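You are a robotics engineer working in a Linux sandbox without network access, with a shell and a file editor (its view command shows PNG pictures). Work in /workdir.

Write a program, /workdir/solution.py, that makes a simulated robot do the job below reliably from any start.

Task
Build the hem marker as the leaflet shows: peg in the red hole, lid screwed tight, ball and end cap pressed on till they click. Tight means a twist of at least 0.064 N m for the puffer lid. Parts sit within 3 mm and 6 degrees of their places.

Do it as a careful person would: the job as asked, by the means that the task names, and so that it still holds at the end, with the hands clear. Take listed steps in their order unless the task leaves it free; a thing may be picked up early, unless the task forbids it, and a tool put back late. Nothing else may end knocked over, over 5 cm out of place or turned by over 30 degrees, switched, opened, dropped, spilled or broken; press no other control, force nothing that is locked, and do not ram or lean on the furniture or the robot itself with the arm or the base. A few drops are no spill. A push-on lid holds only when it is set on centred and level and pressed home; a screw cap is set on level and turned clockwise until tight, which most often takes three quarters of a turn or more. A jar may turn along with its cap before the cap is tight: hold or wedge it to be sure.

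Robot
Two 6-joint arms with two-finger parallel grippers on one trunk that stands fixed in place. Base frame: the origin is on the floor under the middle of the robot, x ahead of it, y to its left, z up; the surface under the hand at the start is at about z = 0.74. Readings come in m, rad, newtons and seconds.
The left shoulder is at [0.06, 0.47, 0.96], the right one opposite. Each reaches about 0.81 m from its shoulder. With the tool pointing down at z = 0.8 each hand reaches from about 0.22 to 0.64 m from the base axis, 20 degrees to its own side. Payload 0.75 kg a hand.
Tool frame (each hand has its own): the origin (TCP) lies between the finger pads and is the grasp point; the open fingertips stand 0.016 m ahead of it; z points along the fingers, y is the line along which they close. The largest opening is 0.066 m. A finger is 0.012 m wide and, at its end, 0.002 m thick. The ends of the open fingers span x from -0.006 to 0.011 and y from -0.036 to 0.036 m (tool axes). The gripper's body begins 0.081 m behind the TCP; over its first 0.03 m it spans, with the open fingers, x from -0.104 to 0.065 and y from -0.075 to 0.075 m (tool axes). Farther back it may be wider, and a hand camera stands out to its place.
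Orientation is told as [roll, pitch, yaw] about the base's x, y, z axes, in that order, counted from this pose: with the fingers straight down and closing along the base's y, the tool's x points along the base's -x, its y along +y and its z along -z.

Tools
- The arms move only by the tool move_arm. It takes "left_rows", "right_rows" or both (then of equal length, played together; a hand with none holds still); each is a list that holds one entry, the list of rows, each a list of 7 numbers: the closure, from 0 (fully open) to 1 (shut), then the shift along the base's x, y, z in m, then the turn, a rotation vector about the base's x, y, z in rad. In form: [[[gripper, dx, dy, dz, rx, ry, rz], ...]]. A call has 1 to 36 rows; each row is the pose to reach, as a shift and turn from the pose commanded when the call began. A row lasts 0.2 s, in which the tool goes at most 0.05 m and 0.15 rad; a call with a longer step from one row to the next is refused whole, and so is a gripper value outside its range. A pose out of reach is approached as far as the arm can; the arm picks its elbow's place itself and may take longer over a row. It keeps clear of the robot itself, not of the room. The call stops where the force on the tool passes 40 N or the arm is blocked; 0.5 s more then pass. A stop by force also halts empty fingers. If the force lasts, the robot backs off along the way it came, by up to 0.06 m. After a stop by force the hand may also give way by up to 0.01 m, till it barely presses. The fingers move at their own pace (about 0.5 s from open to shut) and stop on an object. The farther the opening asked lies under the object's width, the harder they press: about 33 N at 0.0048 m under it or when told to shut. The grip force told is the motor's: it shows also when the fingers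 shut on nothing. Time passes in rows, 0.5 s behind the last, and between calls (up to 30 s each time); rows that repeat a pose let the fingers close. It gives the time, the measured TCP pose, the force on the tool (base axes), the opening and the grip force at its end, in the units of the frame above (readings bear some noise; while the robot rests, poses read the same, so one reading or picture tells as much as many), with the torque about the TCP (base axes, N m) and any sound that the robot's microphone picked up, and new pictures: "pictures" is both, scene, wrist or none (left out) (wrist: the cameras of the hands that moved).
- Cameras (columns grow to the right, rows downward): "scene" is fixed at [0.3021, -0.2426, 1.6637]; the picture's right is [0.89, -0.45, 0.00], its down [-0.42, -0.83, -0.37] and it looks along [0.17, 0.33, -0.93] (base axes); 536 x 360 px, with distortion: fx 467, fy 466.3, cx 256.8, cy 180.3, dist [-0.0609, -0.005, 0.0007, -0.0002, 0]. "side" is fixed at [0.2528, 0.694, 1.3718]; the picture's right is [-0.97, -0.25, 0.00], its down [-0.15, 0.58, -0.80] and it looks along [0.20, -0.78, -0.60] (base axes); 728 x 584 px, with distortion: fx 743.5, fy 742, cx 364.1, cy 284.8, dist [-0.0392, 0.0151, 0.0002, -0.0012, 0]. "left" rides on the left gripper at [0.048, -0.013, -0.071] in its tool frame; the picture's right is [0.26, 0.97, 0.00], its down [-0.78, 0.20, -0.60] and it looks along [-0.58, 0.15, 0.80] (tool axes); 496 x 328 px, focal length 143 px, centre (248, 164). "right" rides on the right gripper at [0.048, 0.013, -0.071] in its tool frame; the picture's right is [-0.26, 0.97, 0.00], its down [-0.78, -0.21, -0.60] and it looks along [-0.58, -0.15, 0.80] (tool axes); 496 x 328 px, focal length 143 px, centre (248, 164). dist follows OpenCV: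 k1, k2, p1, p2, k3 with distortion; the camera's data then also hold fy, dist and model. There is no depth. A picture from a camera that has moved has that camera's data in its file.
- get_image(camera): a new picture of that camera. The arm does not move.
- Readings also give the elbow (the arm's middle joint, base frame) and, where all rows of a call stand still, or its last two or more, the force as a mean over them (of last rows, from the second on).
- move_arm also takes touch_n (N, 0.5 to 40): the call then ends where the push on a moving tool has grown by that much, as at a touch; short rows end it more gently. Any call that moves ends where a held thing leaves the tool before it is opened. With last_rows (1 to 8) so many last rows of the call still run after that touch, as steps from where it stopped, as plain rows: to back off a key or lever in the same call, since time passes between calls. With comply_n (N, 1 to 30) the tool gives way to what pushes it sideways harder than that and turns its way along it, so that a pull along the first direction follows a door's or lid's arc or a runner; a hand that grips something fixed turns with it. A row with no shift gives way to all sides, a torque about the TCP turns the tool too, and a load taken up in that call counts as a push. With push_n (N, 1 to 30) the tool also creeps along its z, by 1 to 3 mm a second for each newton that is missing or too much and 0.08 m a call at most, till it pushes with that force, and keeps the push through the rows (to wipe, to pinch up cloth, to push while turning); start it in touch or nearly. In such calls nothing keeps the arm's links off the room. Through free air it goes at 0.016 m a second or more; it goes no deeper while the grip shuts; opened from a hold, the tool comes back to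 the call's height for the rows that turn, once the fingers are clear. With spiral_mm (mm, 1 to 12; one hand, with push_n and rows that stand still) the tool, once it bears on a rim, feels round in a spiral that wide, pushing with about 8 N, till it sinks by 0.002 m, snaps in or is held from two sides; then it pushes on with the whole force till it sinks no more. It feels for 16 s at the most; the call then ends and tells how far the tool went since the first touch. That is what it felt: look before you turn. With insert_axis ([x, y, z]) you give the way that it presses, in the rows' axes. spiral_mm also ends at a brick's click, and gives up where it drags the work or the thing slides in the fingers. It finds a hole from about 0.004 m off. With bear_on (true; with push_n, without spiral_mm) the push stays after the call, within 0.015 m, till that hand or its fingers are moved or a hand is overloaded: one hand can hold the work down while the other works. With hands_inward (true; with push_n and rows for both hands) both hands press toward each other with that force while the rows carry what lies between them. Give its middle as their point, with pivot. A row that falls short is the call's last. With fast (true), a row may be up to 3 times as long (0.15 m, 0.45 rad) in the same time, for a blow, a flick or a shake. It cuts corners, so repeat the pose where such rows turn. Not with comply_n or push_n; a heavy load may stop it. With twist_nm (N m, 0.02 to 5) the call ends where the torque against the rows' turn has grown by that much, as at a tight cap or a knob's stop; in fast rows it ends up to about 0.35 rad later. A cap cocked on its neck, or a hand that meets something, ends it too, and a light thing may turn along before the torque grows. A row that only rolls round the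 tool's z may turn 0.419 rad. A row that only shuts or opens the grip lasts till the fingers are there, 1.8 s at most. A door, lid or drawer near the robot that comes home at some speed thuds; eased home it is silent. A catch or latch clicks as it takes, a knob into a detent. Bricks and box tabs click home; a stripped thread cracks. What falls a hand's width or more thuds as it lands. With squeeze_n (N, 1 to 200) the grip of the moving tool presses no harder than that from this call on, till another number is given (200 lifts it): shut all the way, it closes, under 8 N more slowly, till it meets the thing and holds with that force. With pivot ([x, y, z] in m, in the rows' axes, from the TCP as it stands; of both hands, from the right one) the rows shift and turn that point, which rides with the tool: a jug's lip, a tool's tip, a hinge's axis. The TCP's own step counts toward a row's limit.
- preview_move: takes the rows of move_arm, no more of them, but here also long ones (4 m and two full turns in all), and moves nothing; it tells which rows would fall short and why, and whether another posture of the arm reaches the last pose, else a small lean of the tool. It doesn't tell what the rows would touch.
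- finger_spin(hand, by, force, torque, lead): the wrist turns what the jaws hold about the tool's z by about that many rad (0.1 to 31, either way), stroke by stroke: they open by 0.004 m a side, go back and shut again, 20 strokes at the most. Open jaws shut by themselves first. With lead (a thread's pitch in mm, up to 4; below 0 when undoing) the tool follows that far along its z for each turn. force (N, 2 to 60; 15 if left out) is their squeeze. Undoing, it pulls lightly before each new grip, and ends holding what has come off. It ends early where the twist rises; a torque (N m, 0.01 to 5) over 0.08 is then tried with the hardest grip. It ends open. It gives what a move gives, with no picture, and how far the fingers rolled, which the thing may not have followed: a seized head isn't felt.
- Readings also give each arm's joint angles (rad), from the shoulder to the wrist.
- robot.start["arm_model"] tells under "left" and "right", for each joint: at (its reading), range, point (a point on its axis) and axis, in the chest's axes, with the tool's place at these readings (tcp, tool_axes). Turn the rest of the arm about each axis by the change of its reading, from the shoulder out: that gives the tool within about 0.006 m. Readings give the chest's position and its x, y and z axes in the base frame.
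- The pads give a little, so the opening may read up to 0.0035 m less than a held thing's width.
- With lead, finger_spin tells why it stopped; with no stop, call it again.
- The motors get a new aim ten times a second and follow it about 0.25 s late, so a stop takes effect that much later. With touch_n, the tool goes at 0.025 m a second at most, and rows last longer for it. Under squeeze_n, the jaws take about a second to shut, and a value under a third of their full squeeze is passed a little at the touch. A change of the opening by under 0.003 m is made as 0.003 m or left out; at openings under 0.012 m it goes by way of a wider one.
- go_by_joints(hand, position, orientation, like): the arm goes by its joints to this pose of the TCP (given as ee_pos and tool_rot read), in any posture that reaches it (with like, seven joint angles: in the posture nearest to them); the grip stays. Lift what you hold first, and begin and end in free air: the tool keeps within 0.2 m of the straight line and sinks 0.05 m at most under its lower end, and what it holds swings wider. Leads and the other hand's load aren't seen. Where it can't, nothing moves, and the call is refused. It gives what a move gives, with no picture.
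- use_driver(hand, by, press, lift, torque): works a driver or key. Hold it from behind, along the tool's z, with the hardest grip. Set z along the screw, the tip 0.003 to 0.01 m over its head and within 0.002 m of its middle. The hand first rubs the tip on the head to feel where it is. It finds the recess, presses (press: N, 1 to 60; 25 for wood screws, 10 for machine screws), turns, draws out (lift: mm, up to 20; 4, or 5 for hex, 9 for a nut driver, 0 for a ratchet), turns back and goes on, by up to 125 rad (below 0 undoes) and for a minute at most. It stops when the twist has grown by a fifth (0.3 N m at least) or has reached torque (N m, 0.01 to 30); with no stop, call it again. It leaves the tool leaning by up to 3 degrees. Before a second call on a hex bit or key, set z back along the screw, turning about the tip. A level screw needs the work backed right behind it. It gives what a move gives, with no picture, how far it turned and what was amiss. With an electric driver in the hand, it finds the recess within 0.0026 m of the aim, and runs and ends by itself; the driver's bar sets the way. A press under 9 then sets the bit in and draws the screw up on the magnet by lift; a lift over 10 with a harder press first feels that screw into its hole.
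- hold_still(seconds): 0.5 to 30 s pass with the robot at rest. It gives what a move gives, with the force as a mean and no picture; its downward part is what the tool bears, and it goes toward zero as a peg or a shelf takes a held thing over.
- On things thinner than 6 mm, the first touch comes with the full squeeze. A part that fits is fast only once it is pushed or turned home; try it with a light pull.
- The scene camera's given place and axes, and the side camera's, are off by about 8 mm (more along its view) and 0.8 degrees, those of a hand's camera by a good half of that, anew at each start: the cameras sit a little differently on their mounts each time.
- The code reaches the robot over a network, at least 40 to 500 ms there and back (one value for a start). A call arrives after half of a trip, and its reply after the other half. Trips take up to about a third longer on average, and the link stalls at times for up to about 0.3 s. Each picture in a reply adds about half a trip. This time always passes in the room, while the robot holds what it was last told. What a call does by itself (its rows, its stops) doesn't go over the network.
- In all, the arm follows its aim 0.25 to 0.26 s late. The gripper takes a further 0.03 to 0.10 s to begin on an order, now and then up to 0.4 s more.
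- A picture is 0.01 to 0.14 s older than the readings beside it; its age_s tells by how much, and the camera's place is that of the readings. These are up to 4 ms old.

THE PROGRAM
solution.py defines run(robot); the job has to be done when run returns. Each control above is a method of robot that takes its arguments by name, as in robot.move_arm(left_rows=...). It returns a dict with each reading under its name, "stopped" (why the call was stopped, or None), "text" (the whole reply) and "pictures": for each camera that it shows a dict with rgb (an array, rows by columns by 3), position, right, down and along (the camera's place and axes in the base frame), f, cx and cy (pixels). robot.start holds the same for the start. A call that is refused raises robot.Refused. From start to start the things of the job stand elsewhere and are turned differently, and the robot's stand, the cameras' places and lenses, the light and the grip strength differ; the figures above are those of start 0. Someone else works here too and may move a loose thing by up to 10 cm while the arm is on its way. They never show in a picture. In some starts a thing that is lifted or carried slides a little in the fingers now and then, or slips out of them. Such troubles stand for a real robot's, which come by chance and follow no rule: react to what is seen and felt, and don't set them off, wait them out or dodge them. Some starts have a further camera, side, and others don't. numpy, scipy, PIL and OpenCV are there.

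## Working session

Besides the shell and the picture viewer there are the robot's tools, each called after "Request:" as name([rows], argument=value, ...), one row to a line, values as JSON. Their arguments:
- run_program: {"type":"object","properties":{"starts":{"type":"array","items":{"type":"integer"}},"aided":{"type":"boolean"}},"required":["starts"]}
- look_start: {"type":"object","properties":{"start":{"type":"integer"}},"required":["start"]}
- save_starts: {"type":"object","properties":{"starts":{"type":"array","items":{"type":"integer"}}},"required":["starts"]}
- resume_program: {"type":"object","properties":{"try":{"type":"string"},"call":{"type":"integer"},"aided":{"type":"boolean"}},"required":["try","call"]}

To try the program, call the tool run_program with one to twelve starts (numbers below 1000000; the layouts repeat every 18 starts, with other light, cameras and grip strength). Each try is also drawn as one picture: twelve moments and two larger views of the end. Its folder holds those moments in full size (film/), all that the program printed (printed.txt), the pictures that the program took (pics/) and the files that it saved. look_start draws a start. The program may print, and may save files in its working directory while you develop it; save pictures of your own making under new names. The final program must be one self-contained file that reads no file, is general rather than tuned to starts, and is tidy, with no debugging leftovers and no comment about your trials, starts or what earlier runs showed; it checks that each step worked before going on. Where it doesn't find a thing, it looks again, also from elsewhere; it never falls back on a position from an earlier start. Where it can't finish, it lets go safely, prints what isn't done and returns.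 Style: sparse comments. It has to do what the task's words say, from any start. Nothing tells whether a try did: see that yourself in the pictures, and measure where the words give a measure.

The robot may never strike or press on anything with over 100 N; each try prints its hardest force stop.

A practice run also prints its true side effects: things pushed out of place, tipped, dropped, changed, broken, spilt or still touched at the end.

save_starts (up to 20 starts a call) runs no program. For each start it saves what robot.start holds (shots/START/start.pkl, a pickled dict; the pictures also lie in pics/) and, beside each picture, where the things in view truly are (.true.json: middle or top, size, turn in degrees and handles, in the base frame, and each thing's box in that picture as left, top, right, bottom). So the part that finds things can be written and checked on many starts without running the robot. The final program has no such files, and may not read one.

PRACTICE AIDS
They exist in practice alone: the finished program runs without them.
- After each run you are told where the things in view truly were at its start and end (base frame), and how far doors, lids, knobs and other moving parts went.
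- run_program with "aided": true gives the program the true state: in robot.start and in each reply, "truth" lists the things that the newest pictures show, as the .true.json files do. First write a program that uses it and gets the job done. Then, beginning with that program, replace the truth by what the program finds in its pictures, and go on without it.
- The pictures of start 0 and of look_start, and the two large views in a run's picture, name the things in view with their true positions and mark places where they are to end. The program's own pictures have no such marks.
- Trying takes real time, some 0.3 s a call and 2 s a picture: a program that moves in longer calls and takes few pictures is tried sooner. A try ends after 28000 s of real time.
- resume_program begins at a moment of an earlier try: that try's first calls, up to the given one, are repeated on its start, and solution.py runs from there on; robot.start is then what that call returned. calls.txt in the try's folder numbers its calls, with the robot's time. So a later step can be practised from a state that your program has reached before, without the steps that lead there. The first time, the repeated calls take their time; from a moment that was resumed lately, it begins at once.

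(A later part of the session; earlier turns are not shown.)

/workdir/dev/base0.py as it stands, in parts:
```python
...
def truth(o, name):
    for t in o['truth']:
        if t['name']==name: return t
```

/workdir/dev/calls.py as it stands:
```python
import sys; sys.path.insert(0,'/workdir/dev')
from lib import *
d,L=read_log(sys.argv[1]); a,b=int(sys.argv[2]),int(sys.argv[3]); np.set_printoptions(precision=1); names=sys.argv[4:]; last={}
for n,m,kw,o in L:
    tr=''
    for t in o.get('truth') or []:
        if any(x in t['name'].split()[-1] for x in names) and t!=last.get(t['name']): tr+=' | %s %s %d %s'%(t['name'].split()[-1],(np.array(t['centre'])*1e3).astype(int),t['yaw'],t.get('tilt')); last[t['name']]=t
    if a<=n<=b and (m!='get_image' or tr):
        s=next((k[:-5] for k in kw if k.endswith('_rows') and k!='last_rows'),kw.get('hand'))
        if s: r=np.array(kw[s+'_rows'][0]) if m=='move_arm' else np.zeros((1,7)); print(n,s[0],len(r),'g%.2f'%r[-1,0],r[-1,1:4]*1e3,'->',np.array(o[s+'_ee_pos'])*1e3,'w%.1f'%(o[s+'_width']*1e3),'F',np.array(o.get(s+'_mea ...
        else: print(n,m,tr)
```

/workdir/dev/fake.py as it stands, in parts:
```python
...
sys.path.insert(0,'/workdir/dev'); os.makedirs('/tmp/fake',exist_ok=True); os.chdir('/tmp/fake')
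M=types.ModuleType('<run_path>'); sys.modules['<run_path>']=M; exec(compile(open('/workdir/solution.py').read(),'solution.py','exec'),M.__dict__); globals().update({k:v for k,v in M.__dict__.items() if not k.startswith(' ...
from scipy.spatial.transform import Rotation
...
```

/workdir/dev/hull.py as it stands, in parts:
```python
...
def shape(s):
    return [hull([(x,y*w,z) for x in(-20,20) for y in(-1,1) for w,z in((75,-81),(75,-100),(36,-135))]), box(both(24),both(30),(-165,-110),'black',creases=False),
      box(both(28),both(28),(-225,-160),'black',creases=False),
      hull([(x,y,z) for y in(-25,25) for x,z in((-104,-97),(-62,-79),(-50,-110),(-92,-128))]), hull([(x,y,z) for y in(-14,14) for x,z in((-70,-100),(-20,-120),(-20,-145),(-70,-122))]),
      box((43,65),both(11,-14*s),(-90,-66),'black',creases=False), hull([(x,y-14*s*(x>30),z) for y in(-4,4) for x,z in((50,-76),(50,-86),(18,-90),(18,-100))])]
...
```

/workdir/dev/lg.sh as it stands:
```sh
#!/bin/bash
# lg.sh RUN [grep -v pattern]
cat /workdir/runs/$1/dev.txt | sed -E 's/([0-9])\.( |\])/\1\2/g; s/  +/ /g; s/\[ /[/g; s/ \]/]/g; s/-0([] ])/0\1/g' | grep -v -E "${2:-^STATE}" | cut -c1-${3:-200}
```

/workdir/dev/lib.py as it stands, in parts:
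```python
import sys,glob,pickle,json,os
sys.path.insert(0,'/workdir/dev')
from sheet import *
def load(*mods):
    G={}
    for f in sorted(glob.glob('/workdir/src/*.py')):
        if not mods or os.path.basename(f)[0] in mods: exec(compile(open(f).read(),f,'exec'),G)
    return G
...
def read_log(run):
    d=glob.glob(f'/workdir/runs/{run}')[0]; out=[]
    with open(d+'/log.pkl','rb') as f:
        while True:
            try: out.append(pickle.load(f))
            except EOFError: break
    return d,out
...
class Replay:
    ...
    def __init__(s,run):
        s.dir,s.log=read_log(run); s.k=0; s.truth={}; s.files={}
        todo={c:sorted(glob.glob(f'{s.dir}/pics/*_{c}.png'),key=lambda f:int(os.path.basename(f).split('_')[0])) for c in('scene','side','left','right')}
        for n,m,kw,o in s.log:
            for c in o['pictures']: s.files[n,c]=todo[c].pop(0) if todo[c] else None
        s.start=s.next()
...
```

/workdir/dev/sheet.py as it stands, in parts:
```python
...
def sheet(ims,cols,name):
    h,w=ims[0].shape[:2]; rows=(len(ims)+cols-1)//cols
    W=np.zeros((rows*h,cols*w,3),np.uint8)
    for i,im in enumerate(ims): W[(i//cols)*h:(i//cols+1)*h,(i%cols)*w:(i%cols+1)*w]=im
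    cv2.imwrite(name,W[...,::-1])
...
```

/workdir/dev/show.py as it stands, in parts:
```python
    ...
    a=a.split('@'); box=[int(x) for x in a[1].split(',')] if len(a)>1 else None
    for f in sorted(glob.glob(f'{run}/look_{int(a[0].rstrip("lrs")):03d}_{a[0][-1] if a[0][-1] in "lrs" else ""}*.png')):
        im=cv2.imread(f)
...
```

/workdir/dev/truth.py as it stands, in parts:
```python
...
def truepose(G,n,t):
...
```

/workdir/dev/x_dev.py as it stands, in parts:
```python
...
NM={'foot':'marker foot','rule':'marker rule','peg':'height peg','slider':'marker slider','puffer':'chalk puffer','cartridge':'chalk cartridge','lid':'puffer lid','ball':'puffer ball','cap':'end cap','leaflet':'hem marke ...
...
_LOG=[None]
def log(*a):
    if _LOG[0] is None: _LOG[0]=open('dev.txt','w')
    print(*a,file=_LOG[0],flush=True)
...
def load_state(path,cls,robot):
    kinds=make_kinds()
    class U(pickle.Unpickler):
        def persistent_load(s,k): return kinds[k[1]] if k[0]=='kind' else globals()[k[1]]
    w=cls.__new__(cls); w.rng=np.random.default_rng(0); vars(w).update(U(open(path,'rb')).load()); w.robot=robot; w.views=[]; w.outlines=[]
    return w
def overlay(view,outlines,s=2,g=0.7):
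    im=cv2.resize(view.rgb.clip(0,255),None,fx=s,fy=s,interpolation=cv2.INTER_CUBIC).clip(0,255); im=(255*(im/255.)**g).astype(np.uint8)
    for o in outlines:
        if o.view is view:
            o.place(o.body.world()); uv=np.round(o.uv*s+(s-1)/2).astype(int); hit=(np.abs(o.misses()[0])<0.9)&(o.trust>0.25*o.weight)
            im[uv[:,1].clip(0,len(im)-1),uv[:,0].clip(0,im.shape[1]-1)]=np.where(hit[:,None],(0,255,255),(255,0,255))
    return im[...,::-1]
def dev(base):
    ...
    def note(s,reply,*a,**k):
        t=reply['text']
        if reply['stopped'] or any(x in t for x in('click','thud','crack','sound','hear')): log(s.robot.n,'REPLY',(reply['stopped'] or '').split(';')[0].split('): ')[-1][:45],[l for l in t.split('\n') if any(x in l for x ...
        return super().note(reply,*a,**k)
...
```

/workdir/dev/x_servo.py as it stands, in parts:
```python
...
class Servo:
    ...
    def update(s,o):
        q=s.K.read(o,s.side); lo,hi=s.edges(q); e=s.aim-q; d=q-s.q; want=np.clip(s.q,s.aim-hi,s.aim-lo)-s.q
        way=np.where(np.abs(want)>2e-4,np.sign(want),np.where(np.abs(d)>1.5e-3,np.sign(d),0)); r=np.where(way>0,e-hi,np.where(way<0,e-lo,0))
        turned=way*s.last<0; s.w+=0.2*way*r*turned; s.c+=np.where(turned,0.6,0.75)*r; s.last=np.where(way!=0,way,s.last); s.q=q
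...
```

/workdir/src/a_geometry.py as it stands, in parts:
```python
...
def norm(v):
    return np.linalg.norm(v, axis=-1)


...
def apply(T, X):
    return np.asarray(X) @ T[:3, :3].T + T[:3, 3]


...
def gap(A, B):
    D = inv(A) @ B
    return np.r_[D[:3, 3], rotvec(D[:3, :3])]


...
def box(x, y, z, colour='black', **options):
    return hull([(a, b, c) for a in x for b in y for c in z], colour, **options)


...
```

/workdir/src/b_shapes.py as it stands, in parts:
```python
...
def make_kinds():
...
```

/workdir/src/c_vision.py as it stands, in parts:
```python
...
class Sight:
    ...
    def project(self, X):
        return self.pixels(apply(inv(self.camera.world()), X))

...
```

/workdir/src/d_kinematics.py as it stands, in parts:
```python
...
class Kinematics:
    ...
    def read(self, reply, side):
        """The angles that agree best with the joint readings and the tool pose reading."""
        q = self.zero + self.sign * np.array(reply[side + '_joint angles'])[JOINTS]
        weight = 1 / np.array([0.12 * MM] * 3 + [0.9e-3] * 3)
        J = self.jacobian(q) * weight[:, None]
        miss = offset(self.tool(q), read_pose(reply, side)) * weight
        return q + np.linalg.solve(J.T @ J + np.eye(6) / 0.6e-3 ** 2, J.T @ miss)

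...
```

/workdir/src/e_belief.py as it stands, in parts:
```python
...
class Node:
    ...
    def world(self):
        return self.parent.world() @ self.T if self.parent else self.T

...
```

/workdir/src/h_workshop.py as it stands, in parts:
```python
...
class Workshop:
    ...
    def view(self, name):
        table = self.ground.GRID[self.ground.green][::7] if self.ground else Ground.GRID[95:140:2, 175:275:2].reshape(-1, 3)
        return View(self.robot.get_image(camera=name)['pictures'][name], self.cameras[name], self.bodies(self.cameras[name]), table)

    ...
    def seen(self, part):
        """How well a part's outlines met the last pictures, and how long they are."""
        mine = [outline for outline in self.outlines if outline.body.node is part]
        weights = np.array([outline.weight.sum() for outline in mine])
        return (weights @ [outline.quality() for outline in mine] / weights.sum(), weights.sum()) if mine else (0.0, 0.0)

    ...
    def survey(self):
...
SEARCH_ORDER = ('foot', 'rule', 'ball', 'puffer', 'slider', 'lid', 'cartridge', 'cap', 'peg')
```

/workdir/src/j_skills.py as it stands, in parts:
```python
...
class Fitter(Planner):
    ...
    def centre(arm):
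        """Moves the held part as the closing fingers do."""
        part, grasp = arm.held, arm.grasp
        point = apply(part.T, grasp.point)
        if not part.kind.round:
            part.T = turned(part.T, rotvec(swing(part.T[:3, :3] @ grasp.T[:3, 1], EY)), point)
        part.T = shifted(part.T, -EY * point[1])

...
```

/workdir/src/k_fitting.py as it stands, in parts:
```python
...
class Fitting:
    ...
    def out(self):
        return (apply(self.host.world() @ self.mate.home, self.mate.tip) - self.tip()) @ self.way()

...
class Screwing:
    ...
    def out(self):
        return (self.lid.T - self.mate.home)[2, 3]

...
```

View /workdir/v/a.png

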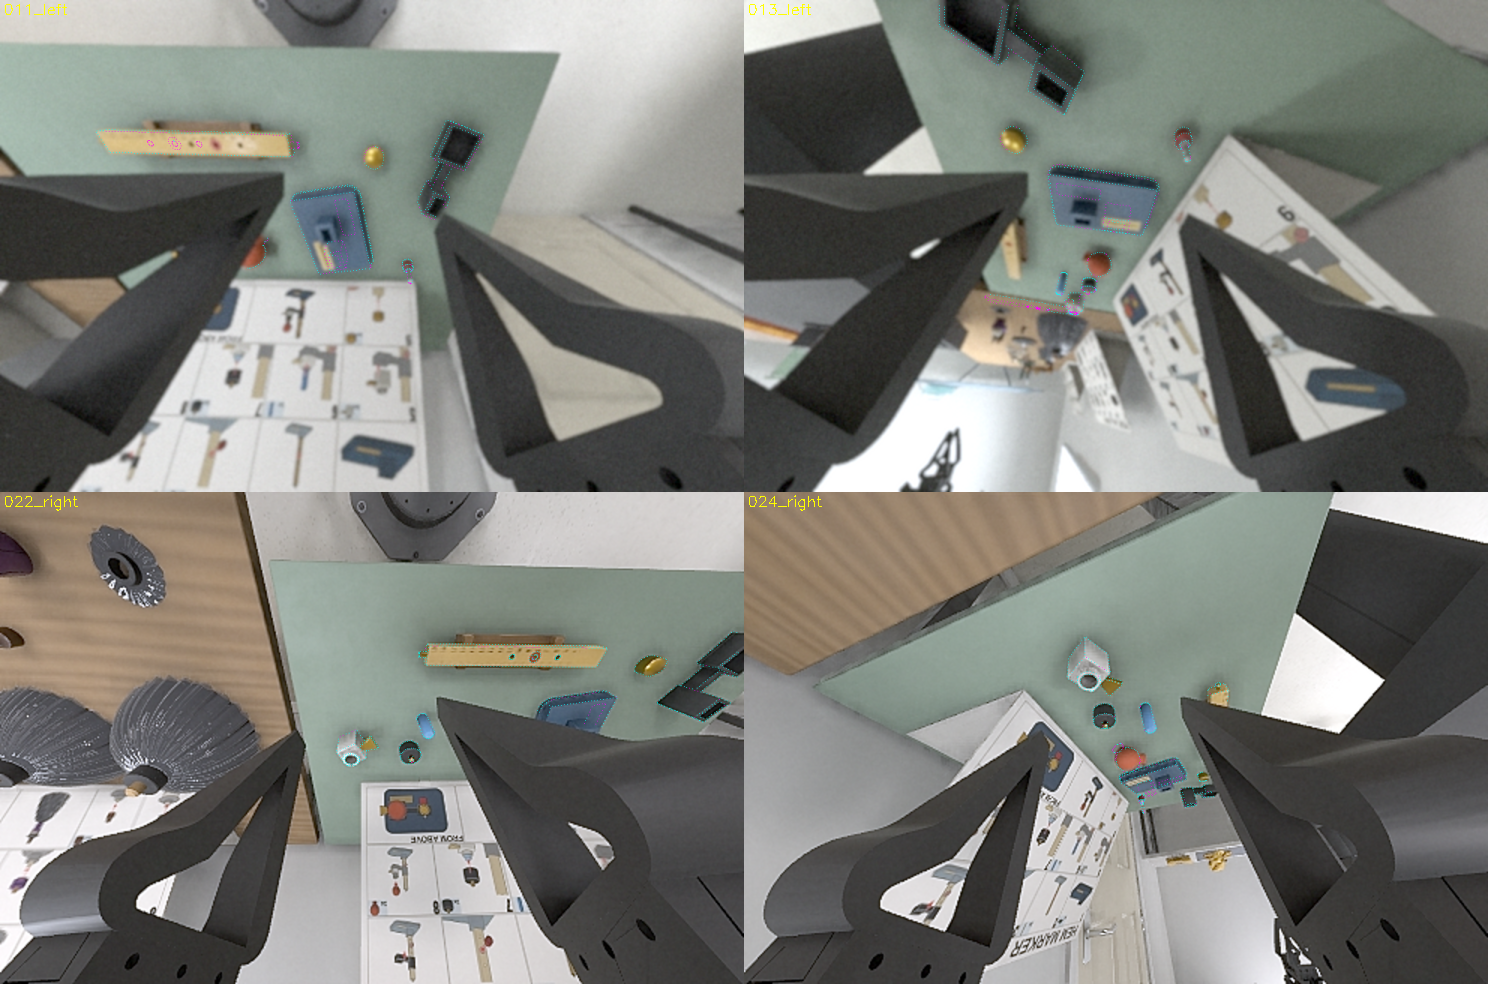

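```bash
cd /workdir; for r in 19 20 21 23 24 25 26 28 29 30 31; do echo "== $r"; bash dev/lg.sh 023_start$r '^STATE' 150 | grep -E '^(1[0-9]|2[0-9]) look' | head -6 | sed -E 's/\/[0-9]+//g'; done
```

```text
== 19
11 look l foo 0.97 rul 0.94 peg 0.85 sli 0.95 puf 0.98 cap 1.00
13 look l foo 0.97 rul 0.99 peg 0.95 sli 0.96 puf 0.91 car 0.92 lid 0.98
22 look r rul 0.98 peg 0.99 puf 0.96 car 0.97 lid 0.97 bal 0.85 cap 0.89
24 look r foo 0.94 peg 0.83 sli 0.91 puf 0.96 car 0.92 lid 0.97 bal 0.99
26 look s foo 0.94 rul 0.66 peg 0.81 sli 0.79 puf 0.75 lid 0.99 bal 0.95
27 look s foo 0.95 rul 0.71 peg 0.82 sli 0.81 puf 0.74 lid 0.99 bal 0.95
== 20
11 look l foo 0.97 rul 0.79 peg 0.97 sli 0.97 puf 0.96 bal 0.81
13 look l foo 0.95 rul 0.64 peg 0.93 sli 0.98 puf 1.00 car 0.93 lid 0.99 bal 0.88
22 look r rul 0.87 peg 0.88 puf 0.96 car 0.91 lid 0.95 bal 0.77 cap 0.95
24 look r foo 0.92 peg 0.86 sli 0.84 puf 0.92 car 0.93 lid 0.97 bal 0.96 cap 0.95
26 look s foo 0.96 rul 0.88 peg 0.89 sli 0.80 puf 0.82 lid 0.99 bal 0.97 cap 0.92
27 look s foo 0.96 rul 0.88 peg 0.92 sli 0.80 puf 0.82 lid 0.99 bal 0.97 cap 0.92
== 21
11 look l foo 0.79 rul 0.54 sli 0.76 puf 0.82 car 0.94 cap 0.89
13 look l foo 0.85 peg 0.76 sli 0.84 puf 0.69 car 0.89 lid 0.77 bal 0.65
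22 look r foo 0.98 rul 0.90 lid 0.99 bal 0.81 cap 0.97
24 look r foo 0.96 peg 0.98 sli 0.95 puf 0.94 car 1.00 lid 0.99 bal 0.88
26 look s foo 0.94 rul 0.64 peg 0.95 sli 0.87 puf 0.89 car 0.89 lid 0.97 bal 0.99 cap 0.96
27 look s foo 0.94 rul 0.68 peg 0.96 sli 0.89 puf 0.91 car 0.94 lid 0.98 bal 0.99 cap 1.00
== 23
11 look l foo 0.90 rul 0.95 peg 0.87 sli 0.89 puf 0.72 cap 0.89
13 look l foo 0.90 peg 0.87 sli 0.95 puf 0.78 car 0.92 bal 0.94 cap 1.00
22 look r foo 0.91 rul 0.96 peg 0.88 sli 0.95 puf 0.94 bal 0.81
24 look r foo 0.97 peg 0.87 sli 0.93 puf 0.96 car 1.00 lid 1.00 bal 0.86
26 look s foo 0.93 rul 0.69 peg 0.83 sli 0.89 puf 0.87 lid 0.99 bal 0.98 cap 0.81
27 look s foo 0.93 rul 0.62 peg 0.84 sli 0.84 puf 0.83 lid 0.99 bal 0.99 cap 0.85
== 24
11 look l foo 0.91 rul 0.80 peg 0.82 sli 0.85 car 0.83 lid 0.95 cap 0.80
13 look l foo 0.87 rul 1.00 peg 0.88 sli 0.90 puf 0.82 car 0.98 lid 0.88 bal 0.80 cap 0.78
22 look r foo 0.98 rul 0.81 peg 0.94 puf 0.92 lid 0.99 bal 0.81
24 look r foo 0.99 rul 0.65 peg 0.96 sli 0.94 puf 0.92 car 1.00 lid 0.99 bal 0.85
26 look s foo 0.97 rul 0.65 peg 0.96 sli 0.74 puf 0.85 lid 0.99 bal 0.95 cap 0.76
27 look s foo 0.98 rul 0.68 peg 0.93 sli 0.78 puf 0.86 lid 0.99 bal 0.95 cap 0.80
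== 25
11 look l foo 0.92 rul 0.96 sli 0.89 car 1.00 bal 1.00
13 look l foo 0.89 peg 0.76 sli 0.89 puf 0.74 car 0.95 bal 1.00
22 look r foo 0.93 rul 0.91 sli 0.97 puf 0.90 car 1.00 lid 0.97 bal 0.98 cap 1.00
24 look r foo 0.95 rul 0.92 peg 0.72 sli 0.94 puf 0.91 lid 0.99 bal 0.82 cap 1.00
26 look s foo 0.93 rul 0.98 peg 0.77 sli 0.83 puf 0.84 lid 0.99 bal 1.00 cap 0.68
27 look s foo 0.94 rul 0.98 peg 0.74 sli 0.82 puf 0.85 lid 0.99 bal 1.00 cap 0.80
== 26
11 look l foo 0.96 rul 0.99 peg 0.95 sli 0.95 lid 0.95 cap 1.00
13 look l foo 0.94 rul 0.77 peg 0.97 sli 0.97 puf 0.87 car 1.00 lid 0.96 bal 0.87 cap 0.97
22 look r foo 0.96 rul 0.99 puf 0.92 bal 0.89
24 look r foo 0.96 rul 0.73 peg 0.93 sli 0.89 puf 0.89 car 1.00 lid 0.96 bal 0.93
26 look s foo 0.93 rul 0.97 peg 0.89 sli 0.81 puf 0.84 lid 0.97 bal 0.94
27 look s foo 0.93 rul 0.98 peg 0.83 sli 0.84 puf 0.82 lid 0.97 bal 0.95
== 28
11 look l rul 0.95 peg 0.94 sli 0.90 puf 0.80 lid 1.00 bal 0.96
13 look l foo 0.84 peg 0.88 sli 0.89 puf 0.80 car 0.97 bal 0.65
22 look r foo 0.93 rul 0.99 bal 0.94 cap 0.91
24 look r foo 0.94 rul 0.94 peg 0.89 sli 0.90 puf 0.86 car 0.95 lid 0.97 bal 0.77 cap 0.96
26 look s foo 0.94 rul 0.97 peg 0.97 sli 0.78 puf 0.87 car 0.56 lid 0.97 bal 0.98 cap 0.81
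27 look s foo 0.95 rul 0.98 peg 0.97 sli 0.78 puf 0.88 car 0.65 lid 0.97 bal 0.98 cap 0.92
== 29
11 look l foo 0.94 rul 0.84 peg 0.99 sli 0.97 puf 0.83 bal 0.73
13 look l foo 0.97 rul 0.94 peg 0.91 sli 0.99 puf 0.80 lid 0.97 bal 0.76
22 look r rul 0.87 sli 0.86 puf 0.92 car 0.95 lid 0.98 bal 0.94 cap 1.00
24 look r foo 0.85 peg 0.69 sli 0.92 puf 0.84 car 0.95 lid 1.00 bal 0.79 cap 0.89
26 look s foo 0.95 rul 0.99 peg 0.86 sli 0.90 puf 0.72 lid 0.99 bal 0.95
27 look s foo 0.96 rul 0.98 peg 0.86 sli 0.88 puf 0.70 lid 0.99 bal 0.99
== 30
11 look l foo 0.96 rul 0.99 peg 0.89 sli 0.94
13 look l foo 0.95 rul 0.96 peg 0.89 sli 0.92 puf 0.85 car 0.84 lid 0.95 bal 0.82 cap 1.00
22 look r foo 0.98 peg 0.93 puf 0.71 car 0.91 lid 0.98 bal 0.85
24 look r foo 0.89 rul 0.98 peg 0.90 sli 0.94 puf 0.86 car 0.98 lid 0.96 bal 0.78
26 look s foo 0.94 rul 0.85 peg 0.77 sli 0.86 puf 0.85 lid 0.99 bal 1.00
27 look s foo 0.94 rul 0.89 peg 0.82 sli 0.87 puf 0.86 lid 0.99 bal 0.95
== 31
11 look l rul 0.71 peg 0.97 sli 0.95 puf 0.76
13 look l foo 0.91 peg 0.85 sli 0.96 puf 0.93 lid 1.00
22 look r foo 0.97 rul 1.00 peg 0.84 puf 0.96 car 1.00 lid 0.97 bal 0.91 cap 0.94
24 look r foo 0.96 rul 0.92 sli 0.95 puf 0.99 car 0.95 lid 0.98
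26 look s foo 0.92 rul 0.76 peg 0.80 sli 0.84 puf 0.88 lid 0.99 bal 0.98
27 look s foo 0.92 rul 0.78 peg 0.78 sli 0.87 puf 0.88 lid 0.99 bal 1.00
```

```bash
cd /workdir; cat dev/truth.py; python3 - <<'E'
import sys; sys.path.insert(0,'dev')
from lib import *
d,L=read_log('023_start22')
print(L[0][3].keys()); print(L[0][3]['truth'][:3]); print(L[5][3]['text'])
E
ls shots | wc -l; ls shots | tr '\n' ' '
```

```text
import glob,json,numpy as np,cv2
NM={'foot':'marker foot','rule':'marker rule','peg':'height peg','slider':'marker slider','puffer':'chalk puffer','cartridge':'chalk cartridge','lid':'puffer lid','ball':'puffer ball','cap':'end cap','leaflet':'hem marker leaflet','rest':'rule rest'}
MID={'foot':(0,0,20),'rule':(0,0,99),'peg':(0,0,21.5),'slider':(31.5,0,21),'puffer':(10.5,0,22),'cartridge':(0,0,22),'lid':(0,0,14.5),'ball':(0,0,25),'cap':(0,0,8),'leaflet':(96.5,0,133),'rest':(0,0,7)}
def shots_truth(i):
    T={}
    for f in glob.glob(f'/workdir/shots/{i}/pics/*.true.json'):
        for x in json.load(open(f))['things']: T[x['name']]=x
    return T
def err(part,T):
    t=T.get(NM[part.name])
    if t is None: return np.zeros(4)
    W=part.world(); d=(W[:3,:3]@np.array(MID[part.name])*1e-3+W[:3,3]-t['centre'])*1e3
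    yaw=np.degrees(np.arctan2(W[1,0],W[0,0]))
    if part.name=='ball': yaw=np.degrees(np.arctan2(-W[1,2],-W[0,2]))-90
    return np.r_[d,0 if part.kind.round and part.name!='ball' else (yaw-t['yaw']+180)%360-180]
def overlay(G,view,outlines,box=None,s=2,g=0.6):
    x0,y0,x1,y1=box or (0,0,*view.size)
    M=np.array([[s,0,-s*x0+(s-1)/2],[0,s,-s*y0+(s-1)/2]],float)
    im=np.clip(cv2.warpAffine(view.rgb,M,(int(round((x1-x0)*s)),int(round((y1-y0)*s))),flags=cv2.INTER_CUBIC),0,255); im=(255*(im/255.)**g).astype(np.uint8).copy()
    for o in outlines:
        if o.view is view:
            o.place(o.body.world()); uv=np.round(o.uv@M[:,:2].T+M[:,2]).astype(int); hit=(np.abs(o.misses()[0])<0.9)&(o.trust>0.25*o.weight)|(not o.trust.any())
            for (u,v),h in zip(uv.tolist(),hit): cv2.rectangle(im,(u,v),(u+(s>2.5),v+(s>2.5)),(0,255,255) if h else (255,0,255),-1)
    return im
def truepose(G,n,t):
    turn,frame=G['turn'],G['frame']; R=turn([0,0,np.radians(t['yaw'])])
    if n in('leaflet','rest'): R=R@turn([0,0,np.pi/2])
    if n=='rule': R=R@turn([-np.pi/2,0,0])
    if n=='ball': R=R@turn([np.pi/2,0,0])@turn([np.radians(20),0,0])
    T=frame(np.array(t['centre'])-R@np.array(MID[n])*1e-3,R)
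    if n=='ball': T=frame(np.array(t['centre'])*[1,1,0]+[0,0,0.7603]-R@np.array([0,0,.031])+R[:,2]*[.006,.006,0],R)
    if n not in('rule','ball'): T[2,3]=0.74
    return T
dict_keys(['stopped', 'text', 'clock', 'left_ee_pos', 'left_tool_rot', 'left_wrist_force', 'left_wrist_torque', 'left_width', 'left_grasp_force', 'left_joint angles', 'left_elbow', 'right_ee_pos', 'right_tool_rot', 'right_wrist_force', 'right_wrist_torque', 'right_width', 'right_grasp_force', 'right_joint angles', 'right_elbow', 'chest position', 'chest axes', 'truth', 'pictures', 'arm_model'])
[{'name': 'marker foot', 'centre': [0.48, 0.117, 0.76], 'size': [0.13, 0.09, 0.04], 'yaw': 10.0, 'tilt': 0, 'foot_top_z': [0.74, 0.78]}, {'name': 'marker rule', 'centre': [0.363, -0.016, 0.76], 'size': [0.02, 0.012, 0.198], 'yaw': -180.0, 'tilt': 90, 'foot_top_z': [0.754, 0.766]}, {'name': 'height peg', 'centre': [0.531, 0.224, 0.761], 'size': [0.016, 0.016, 0.043], 'yaw': 34.0, 'tilt': 0, 'foot_top_z': [0.74, 0.783]}]
clock: 13.6
left_ee_pos: [0.3611, 0.169, 0.9304]
left_tool_rot: [-0.004, 0.0, -0.293]
left_wrist_force: [-3.5, 3.8, -0.9]
left_mean force: [-2.67, 3.65, -0.34]
left_wrist_torque: [0.01, 0.02, -0.03]
left_width: 0.0198
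left_grasp_force: 0.0
left_joint angles: [0.784, 0.29, 0.0, 1.623, 0.003, 1.229, 0.489]
left_elbow: [0.1611, 0.369, 1.2311]
right_ee_pos: [0.28, -0.488, 1.0363]
right_tool_rot: [0.0, 0.016, -0.002]
right_wrist_force: [3.2, 0.1, 1.2]
right_mean force: [2.73, 0.54, 1.33]
right_wrist_torque: [0.0, 0.06, -0.07]
right_width: 0.066
right_grasp_force: 0.0
right_joint angles: [-0.082, -0.445, 0.0, 2.084, -0.002, 1.518, -0.08]
right_elbow: [-0.0151, -0.4639, 1.2561]
left joints allow a turn about the tool's z of: [3.491, -2.443]
chest position: [-0.0001, 0.0001, 0.9601]
chest axes: [[1.0, 0.0, 0.0], [0.0, 1.0, 0.0], [0.0, 0.0, 1.0]]
18
0 1 10 11 12 13 14 15 16 17 2 3 4 5 6 7 8 9 
```

```bash
cd /workdir; cat > dev/multi.py <<'E'
"""multi.py zoom run:N[l|r|s][@u,v,r] ...  -> v/a.png ; @part centres on the truth position of that part (scene only)"""
import sys,glob,cv2,numpy as np
z=float(sys.argv[1]); ims=[]
for a in sys.argv[2:]:
    r,a=a.split(':'); run=sorted(glob.glob('/workdir/runs/*'+r))[-1]
    a=a.split('@'); box=[int(x) for x in a[1].split(',')] if len(a)>1 else None
    for f in sorted(glob.glob(f'{run}/look_{int(a[0].rstrip("lrs")):03d}_{a[0][-1] if a[0][-1] in "lrs" else ""}*.png')):
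        im=cv2.imread(f)
        if box: im=cv2.warpAffine(im,np.array([[1,0,box[2]-2*box[0]],[0,1,box[2]-2*box[1]]],float),(2*box[2],2*box[2]))
        im=cv2.resize(im,None,fx=z,fy=z,interpolation=cv2.INTER_AREA if z<1 else cv2.INTER_NEAREST); cv2.putText(im,r+' '+f.split('look_')[1][:-4],(3,14),0,0.5,(0,255,255)); ims.append(im)
h,w=max(i.shape[0] for i in ims),max(i.shape[1] for i in ims); c=max(1,min(len(ims),1500//w)); W=np.zeros((-(-len(ims)//c)*h,c*w,3),np.uint8)
for k,im in enumerate(ims): W[k//c*h:k//c*h+im.shape[0],k%c*w:k%c*w+im.shape[1]]=im
cv2.imwrite('/workdir/v/a.png',W)
E
python3 dev/multi.py 1.5 start19:27@170,180,160 start21:27@170,180,160 start23:27@170,180,160 start24:27@170,180,160 start31:27@170,180,160 start25:27@170,180,160
```

```text
(no output)
```

View /workdir/v/a.png

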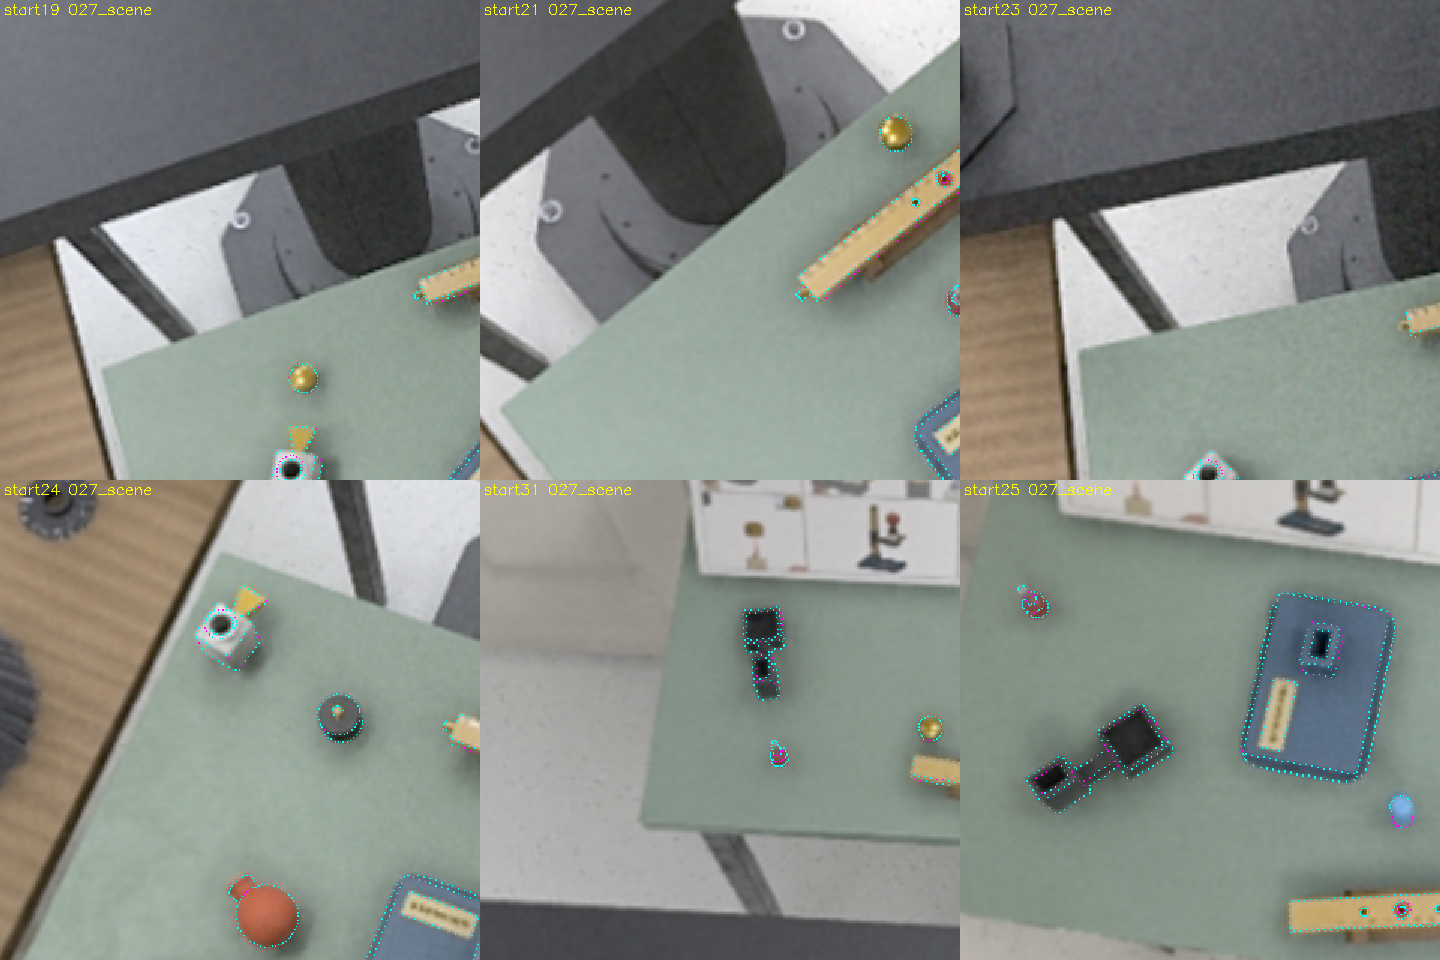

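```bash
cd /workdir; cat > dev/rp.py <<'E'
"""offline replay of a logged run with the present code"""
import sys,os,glob,pickle,types,time,numpy as np,cv2
sys.path.insert(0,'/workdir/dev')
from lib import read_log
from sheet import sheet
import truth as TR
os.makedirs('/tmp/rp%d'%os.getpid(),exist_ok=True); os.chdir('/tmp/rp%d'%os.getpid())
M=types.ModuleType('<run_path>'); sys.modules['<run_path>']=M
for f in sorted(glob.glob('/workdir/src/*.py'))+['/workdir/dev/x_dev.py']: exec(compile(open(f).read(),f,'exec'),M.__dict__)
_k=M.make_kinds(); M.make_kinds=lambda:_k; M.MOST=99; M._LOG[0]=sys.stdout
globals().update({k:v for k,v in M.__dict__.items() if not k.startswith('__')})
class End(Exception): pass
class Tape:
    class Refused(Exception): pass
    def __init__(s,run,n=0):
        s.dir,s.log=read_log(run); s.truth={}; s.files={}; s.w=None
        todo={c:sorted(glob.glob(f'{s.dir}/pics/*_{c}.png'),key=lambda f:int(os.path.basename(f).split('_')[0])) for c in('scene','side','left','right')}
        for k,m,kw,o in s.log:
            for c in o['pictures']: s.files[k,c]=todo[c].pop(0) if todo[c] else None
        s.k=0; s.start=s.next()
        while s.k<len(s.log) and s.log[s.k][0]<=n: s.next(False)
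    def next(s,pics=True):
        if s.k>=len(s.log): raise End
        n,m,kw,o=s.log[s.k]; s.k+=1; s.n=n; s.clock=o.get('clock',s.__dict__.get('clock'))
        for t in o.get('truth') or []: s.truth[t['name']]=t
        s.last={**o,'pictures':{c:{**p,'rgb':cv2.imread(s.files[n,c])[...,::-1]} for c,p in o['pictures'].items() if pics}}
        if 'left_ee_pos' in o and m!='get_image': s.moved=s.last
        return s.last
    def peek(s):
        if s.k>=len(s.log): raise End
        return s.log[s.k]
    def move_arm(s,**kw): return s.moved if s.peek()[1]=='get_image' else s.next()
    go_by_joints=hold_still=move_arm
    def get_image(s,camera):
        while s.peek()[1]!='get_image' or s.peek()[2]['camera']!=camera:
            m=s.peek()[1]; r=s.next(False)
            if m!='get_image':
                for a in s.w.arms: a.note(r,False,True)
        return s.next()
def shop(run,n=0,cls=None):
    r=Tape(run,n); cls=cls or M.dev(M.Fitter)
    w=M.load_state(f'{r.dir}/state_{n}.pkl',cls,r) if n else cls(r)
    r.w=w; return w
def crop(w,view,node,r=60,z=3,label='',point=None,g=0.7):
    u=view.project(node.centre() if point is None else point); im=TR.overlay(M.__dict__,view,w.outlines,(u[0]-r,u[1]-r,u[0]+r,u[1]+r),s=z,g=g)
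    cv2.putText(im,label,(3,14),0,0.5,(255,255,0)); return im
E
cat > dev/r_survey.py <<'E'
from rp import *
ims=[]
for run in sys.argv[2:] or [os.path.basename(d) for d in sorted(glob.glob('/workdir/runs/023*'))]:
    w=shop(run,cls=Fitter); t=time.process_time(); w.survey(); out=[]
    for n in SEARCH_ORDER:
        p=w.parts[n]; T=TR.truepose(M.__dict__,n,w.robot.truth[NM[n]]); d=(p.centre()-apply(T,p.kind.bulk.centre))*1e3
        a=np.degrees(np.arccos(np.clip(p.world()[:3,2]@T[:3,2],-1,1)) if p.kind.round else norm(gap(T,p.world())[3:]))
        out.append(n[:3]+(' MISS' if not p.known else ' %.2f'%w.seen(p)[0]+('!%d/%d'%(norm(d),a) if norm(d)>9 or a>7 else '')))
    print(run[-7:],*out,'%.0fs'%(time.process_time()-t),flush=True)
    ims.append(crop(w,w.views[0],w.parts[sys.argv[1]],62,3,run[-7:]))
sheet(ims,4,'/workdir/v/a.png')
E
cd dev; python3 r_survey.py rule
```

```text
start19 foo 0.94 rul 0.66 bal 0.95!3/37 puf 0.75 sli 0.79 lid 0.99 car 0.90 cap 0.96 peg 0.81 7s
start20 foo 0.96 rul 0.88!7/179 bal 0.97!8/37 puf 0.82 sli 0.80 lid 0.99 car 0.78 cap 0.92 peg 0.89 6s
start21 foo 0.94 rul 0.64 bal 0.99!6/37 puf 0.89 sli 0.87 lid 0.97 car 0.89 cap 0.96 peg 0.95 9s
start22 foo 0.76!1/179 rul 0.98 bal 0.97!3/41 puf 0.90 sli 0.94 lid 0.99 car 0.89 cap 0.90 peg 0.85 11s
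start23 foo 0.93 rul 0.69 bal 0.98!5/38 puf 0.87 sli 0.89 lid 0.99 car 0.91 cap 0.81 peg 0.83 7s
start24 foo 0.97!9/0 rul 0.65 bal 0.95!11/35 puf 0.85!9/0 sli 0.74!9/0 lid 0.99 car 0.89 cap 0.76!9/0 peg 0.96 8s
start25 foo 0.93 rul 0.98 bal 1.00!4/41 puf 0.84 sli 0.83 lid 0.99 car 0.57 cap 0.68 peg 0.77 8s
start26 foo 0.93 rul 0.97 bal 0.94!8/37 puf 0.84 sli 0.81 lid 0.97 car 0.86 cap 1.00 peg 0.89 8s
start28 foo 0.94 rul 0.97 bal 0.98!7/38 puf 0.87 sli 0.78 lid 0.97 car 0.56 cap 0.81 peg 0.97 7s
start29 foo 0.95!9/0 rul 0.99 bal 0.95!9/34 puf 0.72 sli 0.90!9/0 lid 0.99!10/0 car 0.79!9/0 cap 0.83!9/0 peg 0.86!9/0 7s
start30 foo 0.94 rul 0.85 bal 1.00!5/38 puf 0.85 sli 0.86 lid 0.99 car 0.86 cap 0.92 peg 0.77 6s
start31 foo 0.92 rul 0.76 bal 0.98!6/38 puf 0.88 sli 0.84 lid 0.99 car 1.00 cap 0.79 peg 0.80 6s
```

View /workdir/v/a.png

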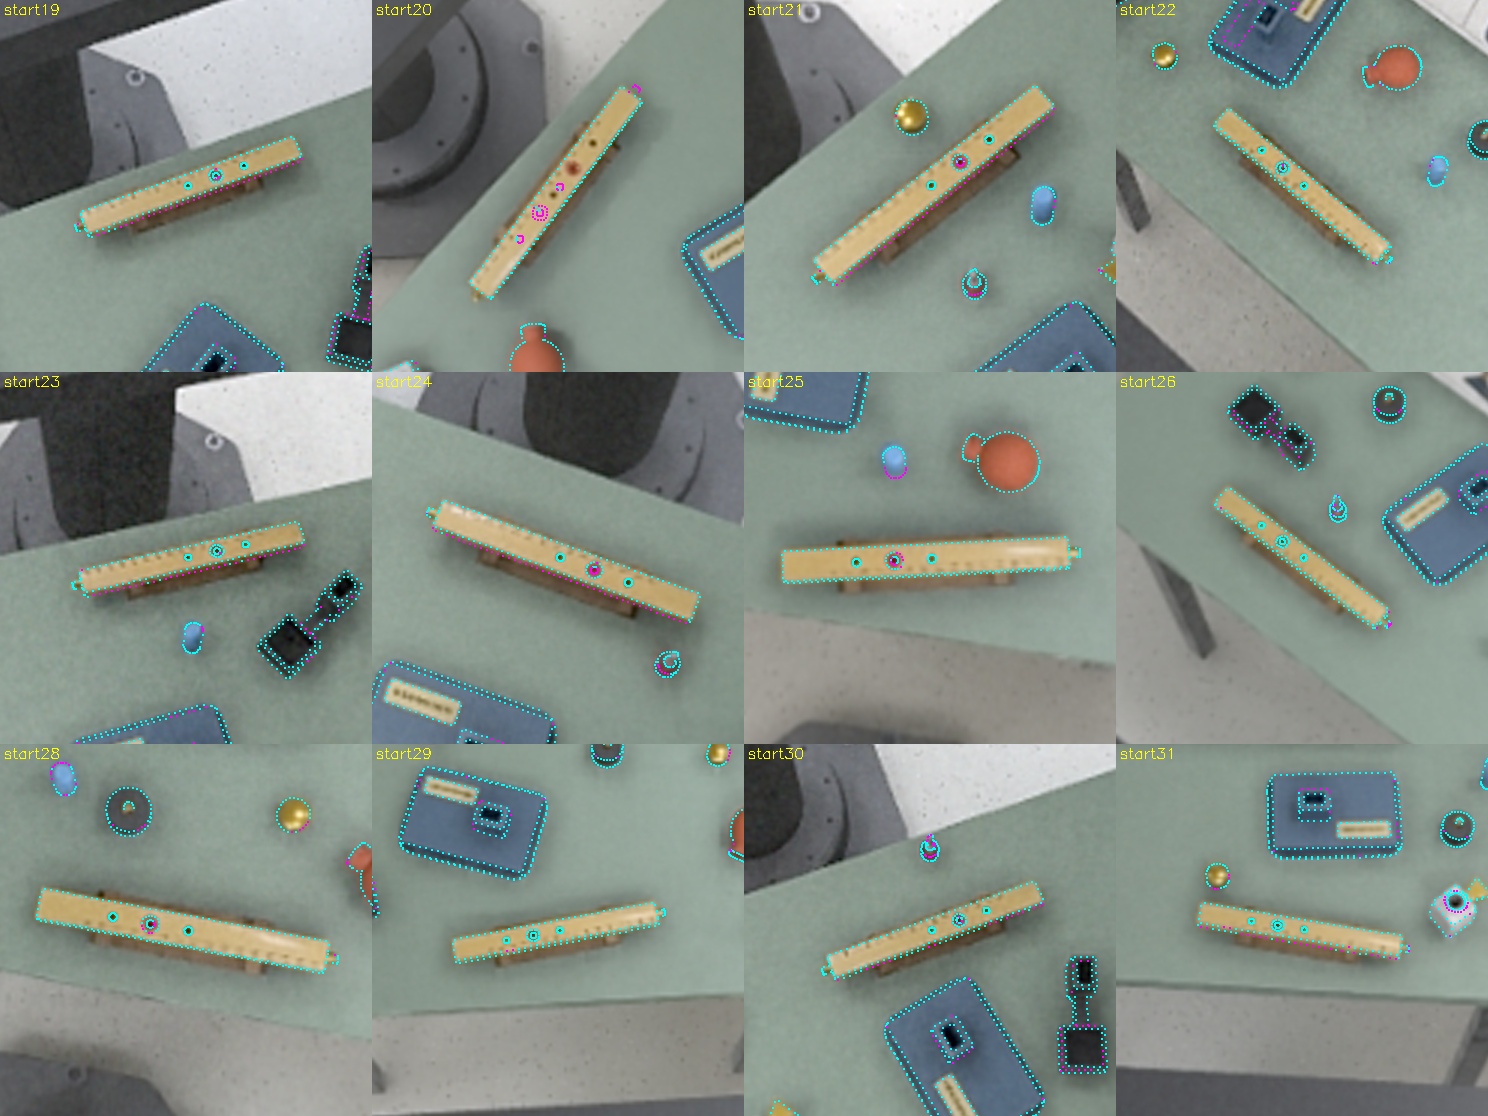

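```bash
cd /workdir; bash dev/lg.sh 023_start24 '^STATE|^ File|^ *\^|^ *~' 170 | sed -n '9,50p' | sed -E 's/\/[0-9]+//g'; echo; bash dev/lg.sh 023_start31 '^STATE|^ File|^ *\^|^ *~' 170 | sed -n '9,50p' | sed -E 's/\/[0-9]+//g'
```

```text
27 DRAG left 513,29,-88 -> 484,16,-102
29 look l foo 0.84 sli 0.92 car 0.99 bal 0.62 cap 0.93
31 look l foo 0.71 sli 0.94 car 1.00 bal 0.81 cap 0.87
39 look l foo 0.95 sli 0.97 car 0.99 bal 0.75 cap 0.83
 got 474,6,-103
39 DRAG right 474,6,-103 -> 484,16,-102
42 look r foo 0.94 rul 0.99 peg 0.93 sli 0.96 car 0.98 lid 0.99
44 look r foo 0.91 rul 0.99 peg 0.92 sli 0.95 car 1.00
51 look r foo 0.93 rul 0.97 peg 0.93 sli 0.96 car 1.00 lid 0.87
 got 482,14,-102
51 PICK rule left z [0 0.1 -1] at [365.5 157.6 759.7] t 112 cpu 17
54 look l foo 0.96 rul 0.97 peg 0.93 puf 0.85 car 1.00 lid 0.97
56 look l foo 0.91 rul 0.94 puf 0.84 car 0.98 lid 0.99
59 REPLY the held thing left the tool []
59 TROUBLE the rule slipped out of the fingers rul [349 46 760] y178 t90
60 anchor [-0.6 0.9 0.2] None
62 look s foo 0.94 rul 0.40 peg 0.96 sli 0.79 puf 0.85 lid 0.99 bal 0.92 cap 0.80
62 TROUBLE no way to take the rule rul [349 46 760] y178 t90
63 look s foo 0.93 rul 0.36 peg 0.95 sli 0.76 puf 0.85 lid 0.99 bal 0.95 cap 0.72
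63 TROUBLE no way to take the rule rul [349 46 760] y178 t90
64 look s foo 0.93 rul 0.50 peg 0.96 sli 0.79 puf 0.87 lid 0.99 bal 0.94 cap 0.76
64 PICK rule right z [0.7 0 -0.7] at [788.1 -258.2 749.9] t 141 cpu 34
67 look r MISSING rule
67 TROUBLE the rule is not where it was rul [349 46 760] y178 t90
Traceback (most recent call last):
<run_path>.Trouble: the rule is not where it was

During handling of the above exception, another exception occurred:

Traceback (most recent call last):
RuntimeError: too many troubles: the rule is not where it was

END calls 67 cpu 34 ['rule', 'peg', 'slider', 'puffer', 'cartridge', 'lid', 'ball', 'cap']

27 PICK rule right z [0 0.1 -1] at [345.4 24.7 759.8] t 55 cpu 14
29 look r foo 0.89 rul 0.98 puf 0.97 bal 0.71
31 look r foo 0.93 rul 0.93 puf 0.96 bal 0.49
35 look r foo 0.91 rul 0.94 car 1.00
35 held [-0.4 0.1 0.7 0.3 -0.4 -0.1] width 19.2
35 FIT rule right tool z [1 0.1 -0.1]
38 look r rul 0.88
38 rule seen side [2.1 -1.7] past -17.9 out 51.7 slant [-0.3 0.9 -0.8]
41 look r l rul 0.92 puf 0.89 car 0.89 lid 0.92 cap 0.93 MISSING foot
41 TROUBLE the foot is not where it was rul [466 -75 895] y-85 t0
43 look s rul 0.95 peg 0.79 sli 0.86 lid 0.99 MISSING foot MISSING ball
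45 look l foo 1.00 peg 0.93 sli 0.95 puf 0.93 cap 0.85 MISSING ball
45 TROUBLE no way on with the rule rul [466 -76 894] y-85 t1
45 PUT rule [345.4 25.8 759.9] up [0 -1 0]
49 look r foo 0.93 rul 0.94 car 0.99 MISSING ball
53 look r foo 0.90 rul 0.63 puf 1.00 MISSING ball
55 look s foo 0.90 rul 0.81 peg 0.80 sli 0.86 puf 0.88 lid 0.99 bal 1.00
55 TROUBLE no way to take the rule rul [337 -70 760] y173 t90
56 look s foo 0.91 rul 0.82 peg 0.79 sli 0.85 puf 0.89 lid 0.99 bal 1.00
56 TROUBLE no way to take the rule rul [337 -70 760] y173 t90
Traceback (most recent call last):
<run_path>.Trouble: no way to take the rule

During handling of the above exception, another exception occurred:

Traceback (most recent call last):
RuntimeError: too many troubles: no way to take the rule

END calls 56 cpu 31 ['rule', 'peg', 'slider', 'puffer', 'cartridge', 'lid', 'ball', 'cap']
```

```bash
cd /workdir; python3 dev/calls.py 023_start24 51 62 rule; python3 dev/calls.py 023_start31 31 56 rule foot;  python3 dev/multi.py 0.75 start24:56 start24:62 start31:43 start31:53
```

```text
52 r 33 g0.45 [-202.1 -502.1  227.3] -> [ 266.5 -507.  1039.6] w36.4 F [ 4. -0.  2.]  
53 l 28 g0.30 [  74.3 -444.4 -220.1] -> [355.3  35.4 813.4] w44.2 F [-5.  7.  0.]  
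55 l 6 g0.30 [  2.4   9.5 -31.2] -> [355.7  38.4 785.6] w44.2 F [ 0. -1.  1.]  
57 l 8 g0.48 [ -0.5   1.  -17.7] -> [356.9  40.2 768.2] w34.3 F [ 0. -1.  2.]  
58 l 4 g1.00 [0. 0. 0.] -> [356.5  41.3 766.3] w19.2 F [ 1. -2.  2.]   | rule [361  46 760] 180 90
59 l 7 g1.00 [ 3.5 -6.8 47.3] -> [356.8  41.3 796.7] w0.0 F [ 0.  0. -2.] stopped in row 7 (left hand): the held thing left the tool; the commanded pose is now the measured one  | rule [349  46 760] 178 90
60 l 1 g0.00 [0. 0. 0.] -> [356.1  42.3 796.9] w0.0 F [-1.  2. -0.]  
61 l 28 g1.00 [-77.3 437.5 230.7] -> [ 283.2  473.7 1039.3] w0.0 F [3. 1. 2.]  
32 r 8 g0.48 [ -3.    4.4 -18. ] -> [333.6 -66.  766. ] w34.0 F [-3. -5.  2.]  
33 r 4 g1.00 [0. 0. 0.] -> [334.6 -64.4 766. ] w19.2 F [-2. -3.  2.]   | rule [336 -68 760] 173 90
34 r 7 g1.00 [ 2.6  3.  42.6] -> [334.1 -65.  795.5] w19.2 F [-1. -1. -4.]   | rule [335 -68 790] 174 90
36 r 30 g1.00 [110.9 -10.7 203.4] -> [452.6 -66.7 999.6] w19.2 F [ 3.  5. -2.]   | rule [467 -78 998] -87 3
37 r 10 g1.00 [   3.1    3.5 -116.4] -> [451.6 -62.5 897.2] w19.2 F [-0.  1.  1.]   | rule [466 -74 897] -85 0
39 l 31 g0.00 [ 158.6 -489.4 -218.1] -> [435.1  13.1 810.2] w65.9 F [-4.  3.  3.]   | foot [419 -90 760] -84 0 | rule [466 -74 895] -85 0
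40 get_image  | foot [415 -90 760] -85 0 | rule [466 -75 895] -85 0
42 l 31 g0.00 [-156.   486.6  222.7] -> [ 282.4  492.4 1040.4] w65.9 F [ 4. -1.  2.]   | rule [466 -75 894] -85 1
44 l 19 g0.00 [  81.  -333.9 -105.1] -> [360.2 165.3 930.2] w65.9 F [-2.  4. -1.]   | rule [466 -76 894] -85 1
46 l 19 g0.00 [-80.7 332.4 104.8] -> [ 283.3  491.5 1040.2] w65.9 F [ 3. -1.  2.]   | rule [466 -76 893] -85 1
47 r 36 g1.00 [-109.4   -5.3  -98.8] -> [339.1 -73.2 796.6] w19.2 F [-3. -5.  1.]   | rule [340 -76 790] 176 89
48 r 4 g1.00 [-3.3  4.6 -0.6] -> [335.1 -67.8 795. ] w19.2 F [-3. -1.  1.]   | rule [336 -70 789] 173 90
50 r 11 g1.00 [  0.2   0.5 -31. ] -> [335.8 -67.8 766.4] w19.2 F [-4. -5.  3.]   | rule [337 -70 760] 173 90
51 r 4 g0.48 [0. 0. 0.] -> [336.4 -67.5 766. ] w34.0 F [-2. -4.  2.]   | rule [337 -70 760] 173 90
52 r 9 g0.48 [-0.1 -6.8 50.3] -> [336.  -72.1 806.5] w34.0 F [ 3.  5. -2.]  
54 r 30 g0.48 [ -60.7 -420.7  218.9] -> [ 281.7 -489.  1039.4] w34.0 F [3. 1. 1.]  
```

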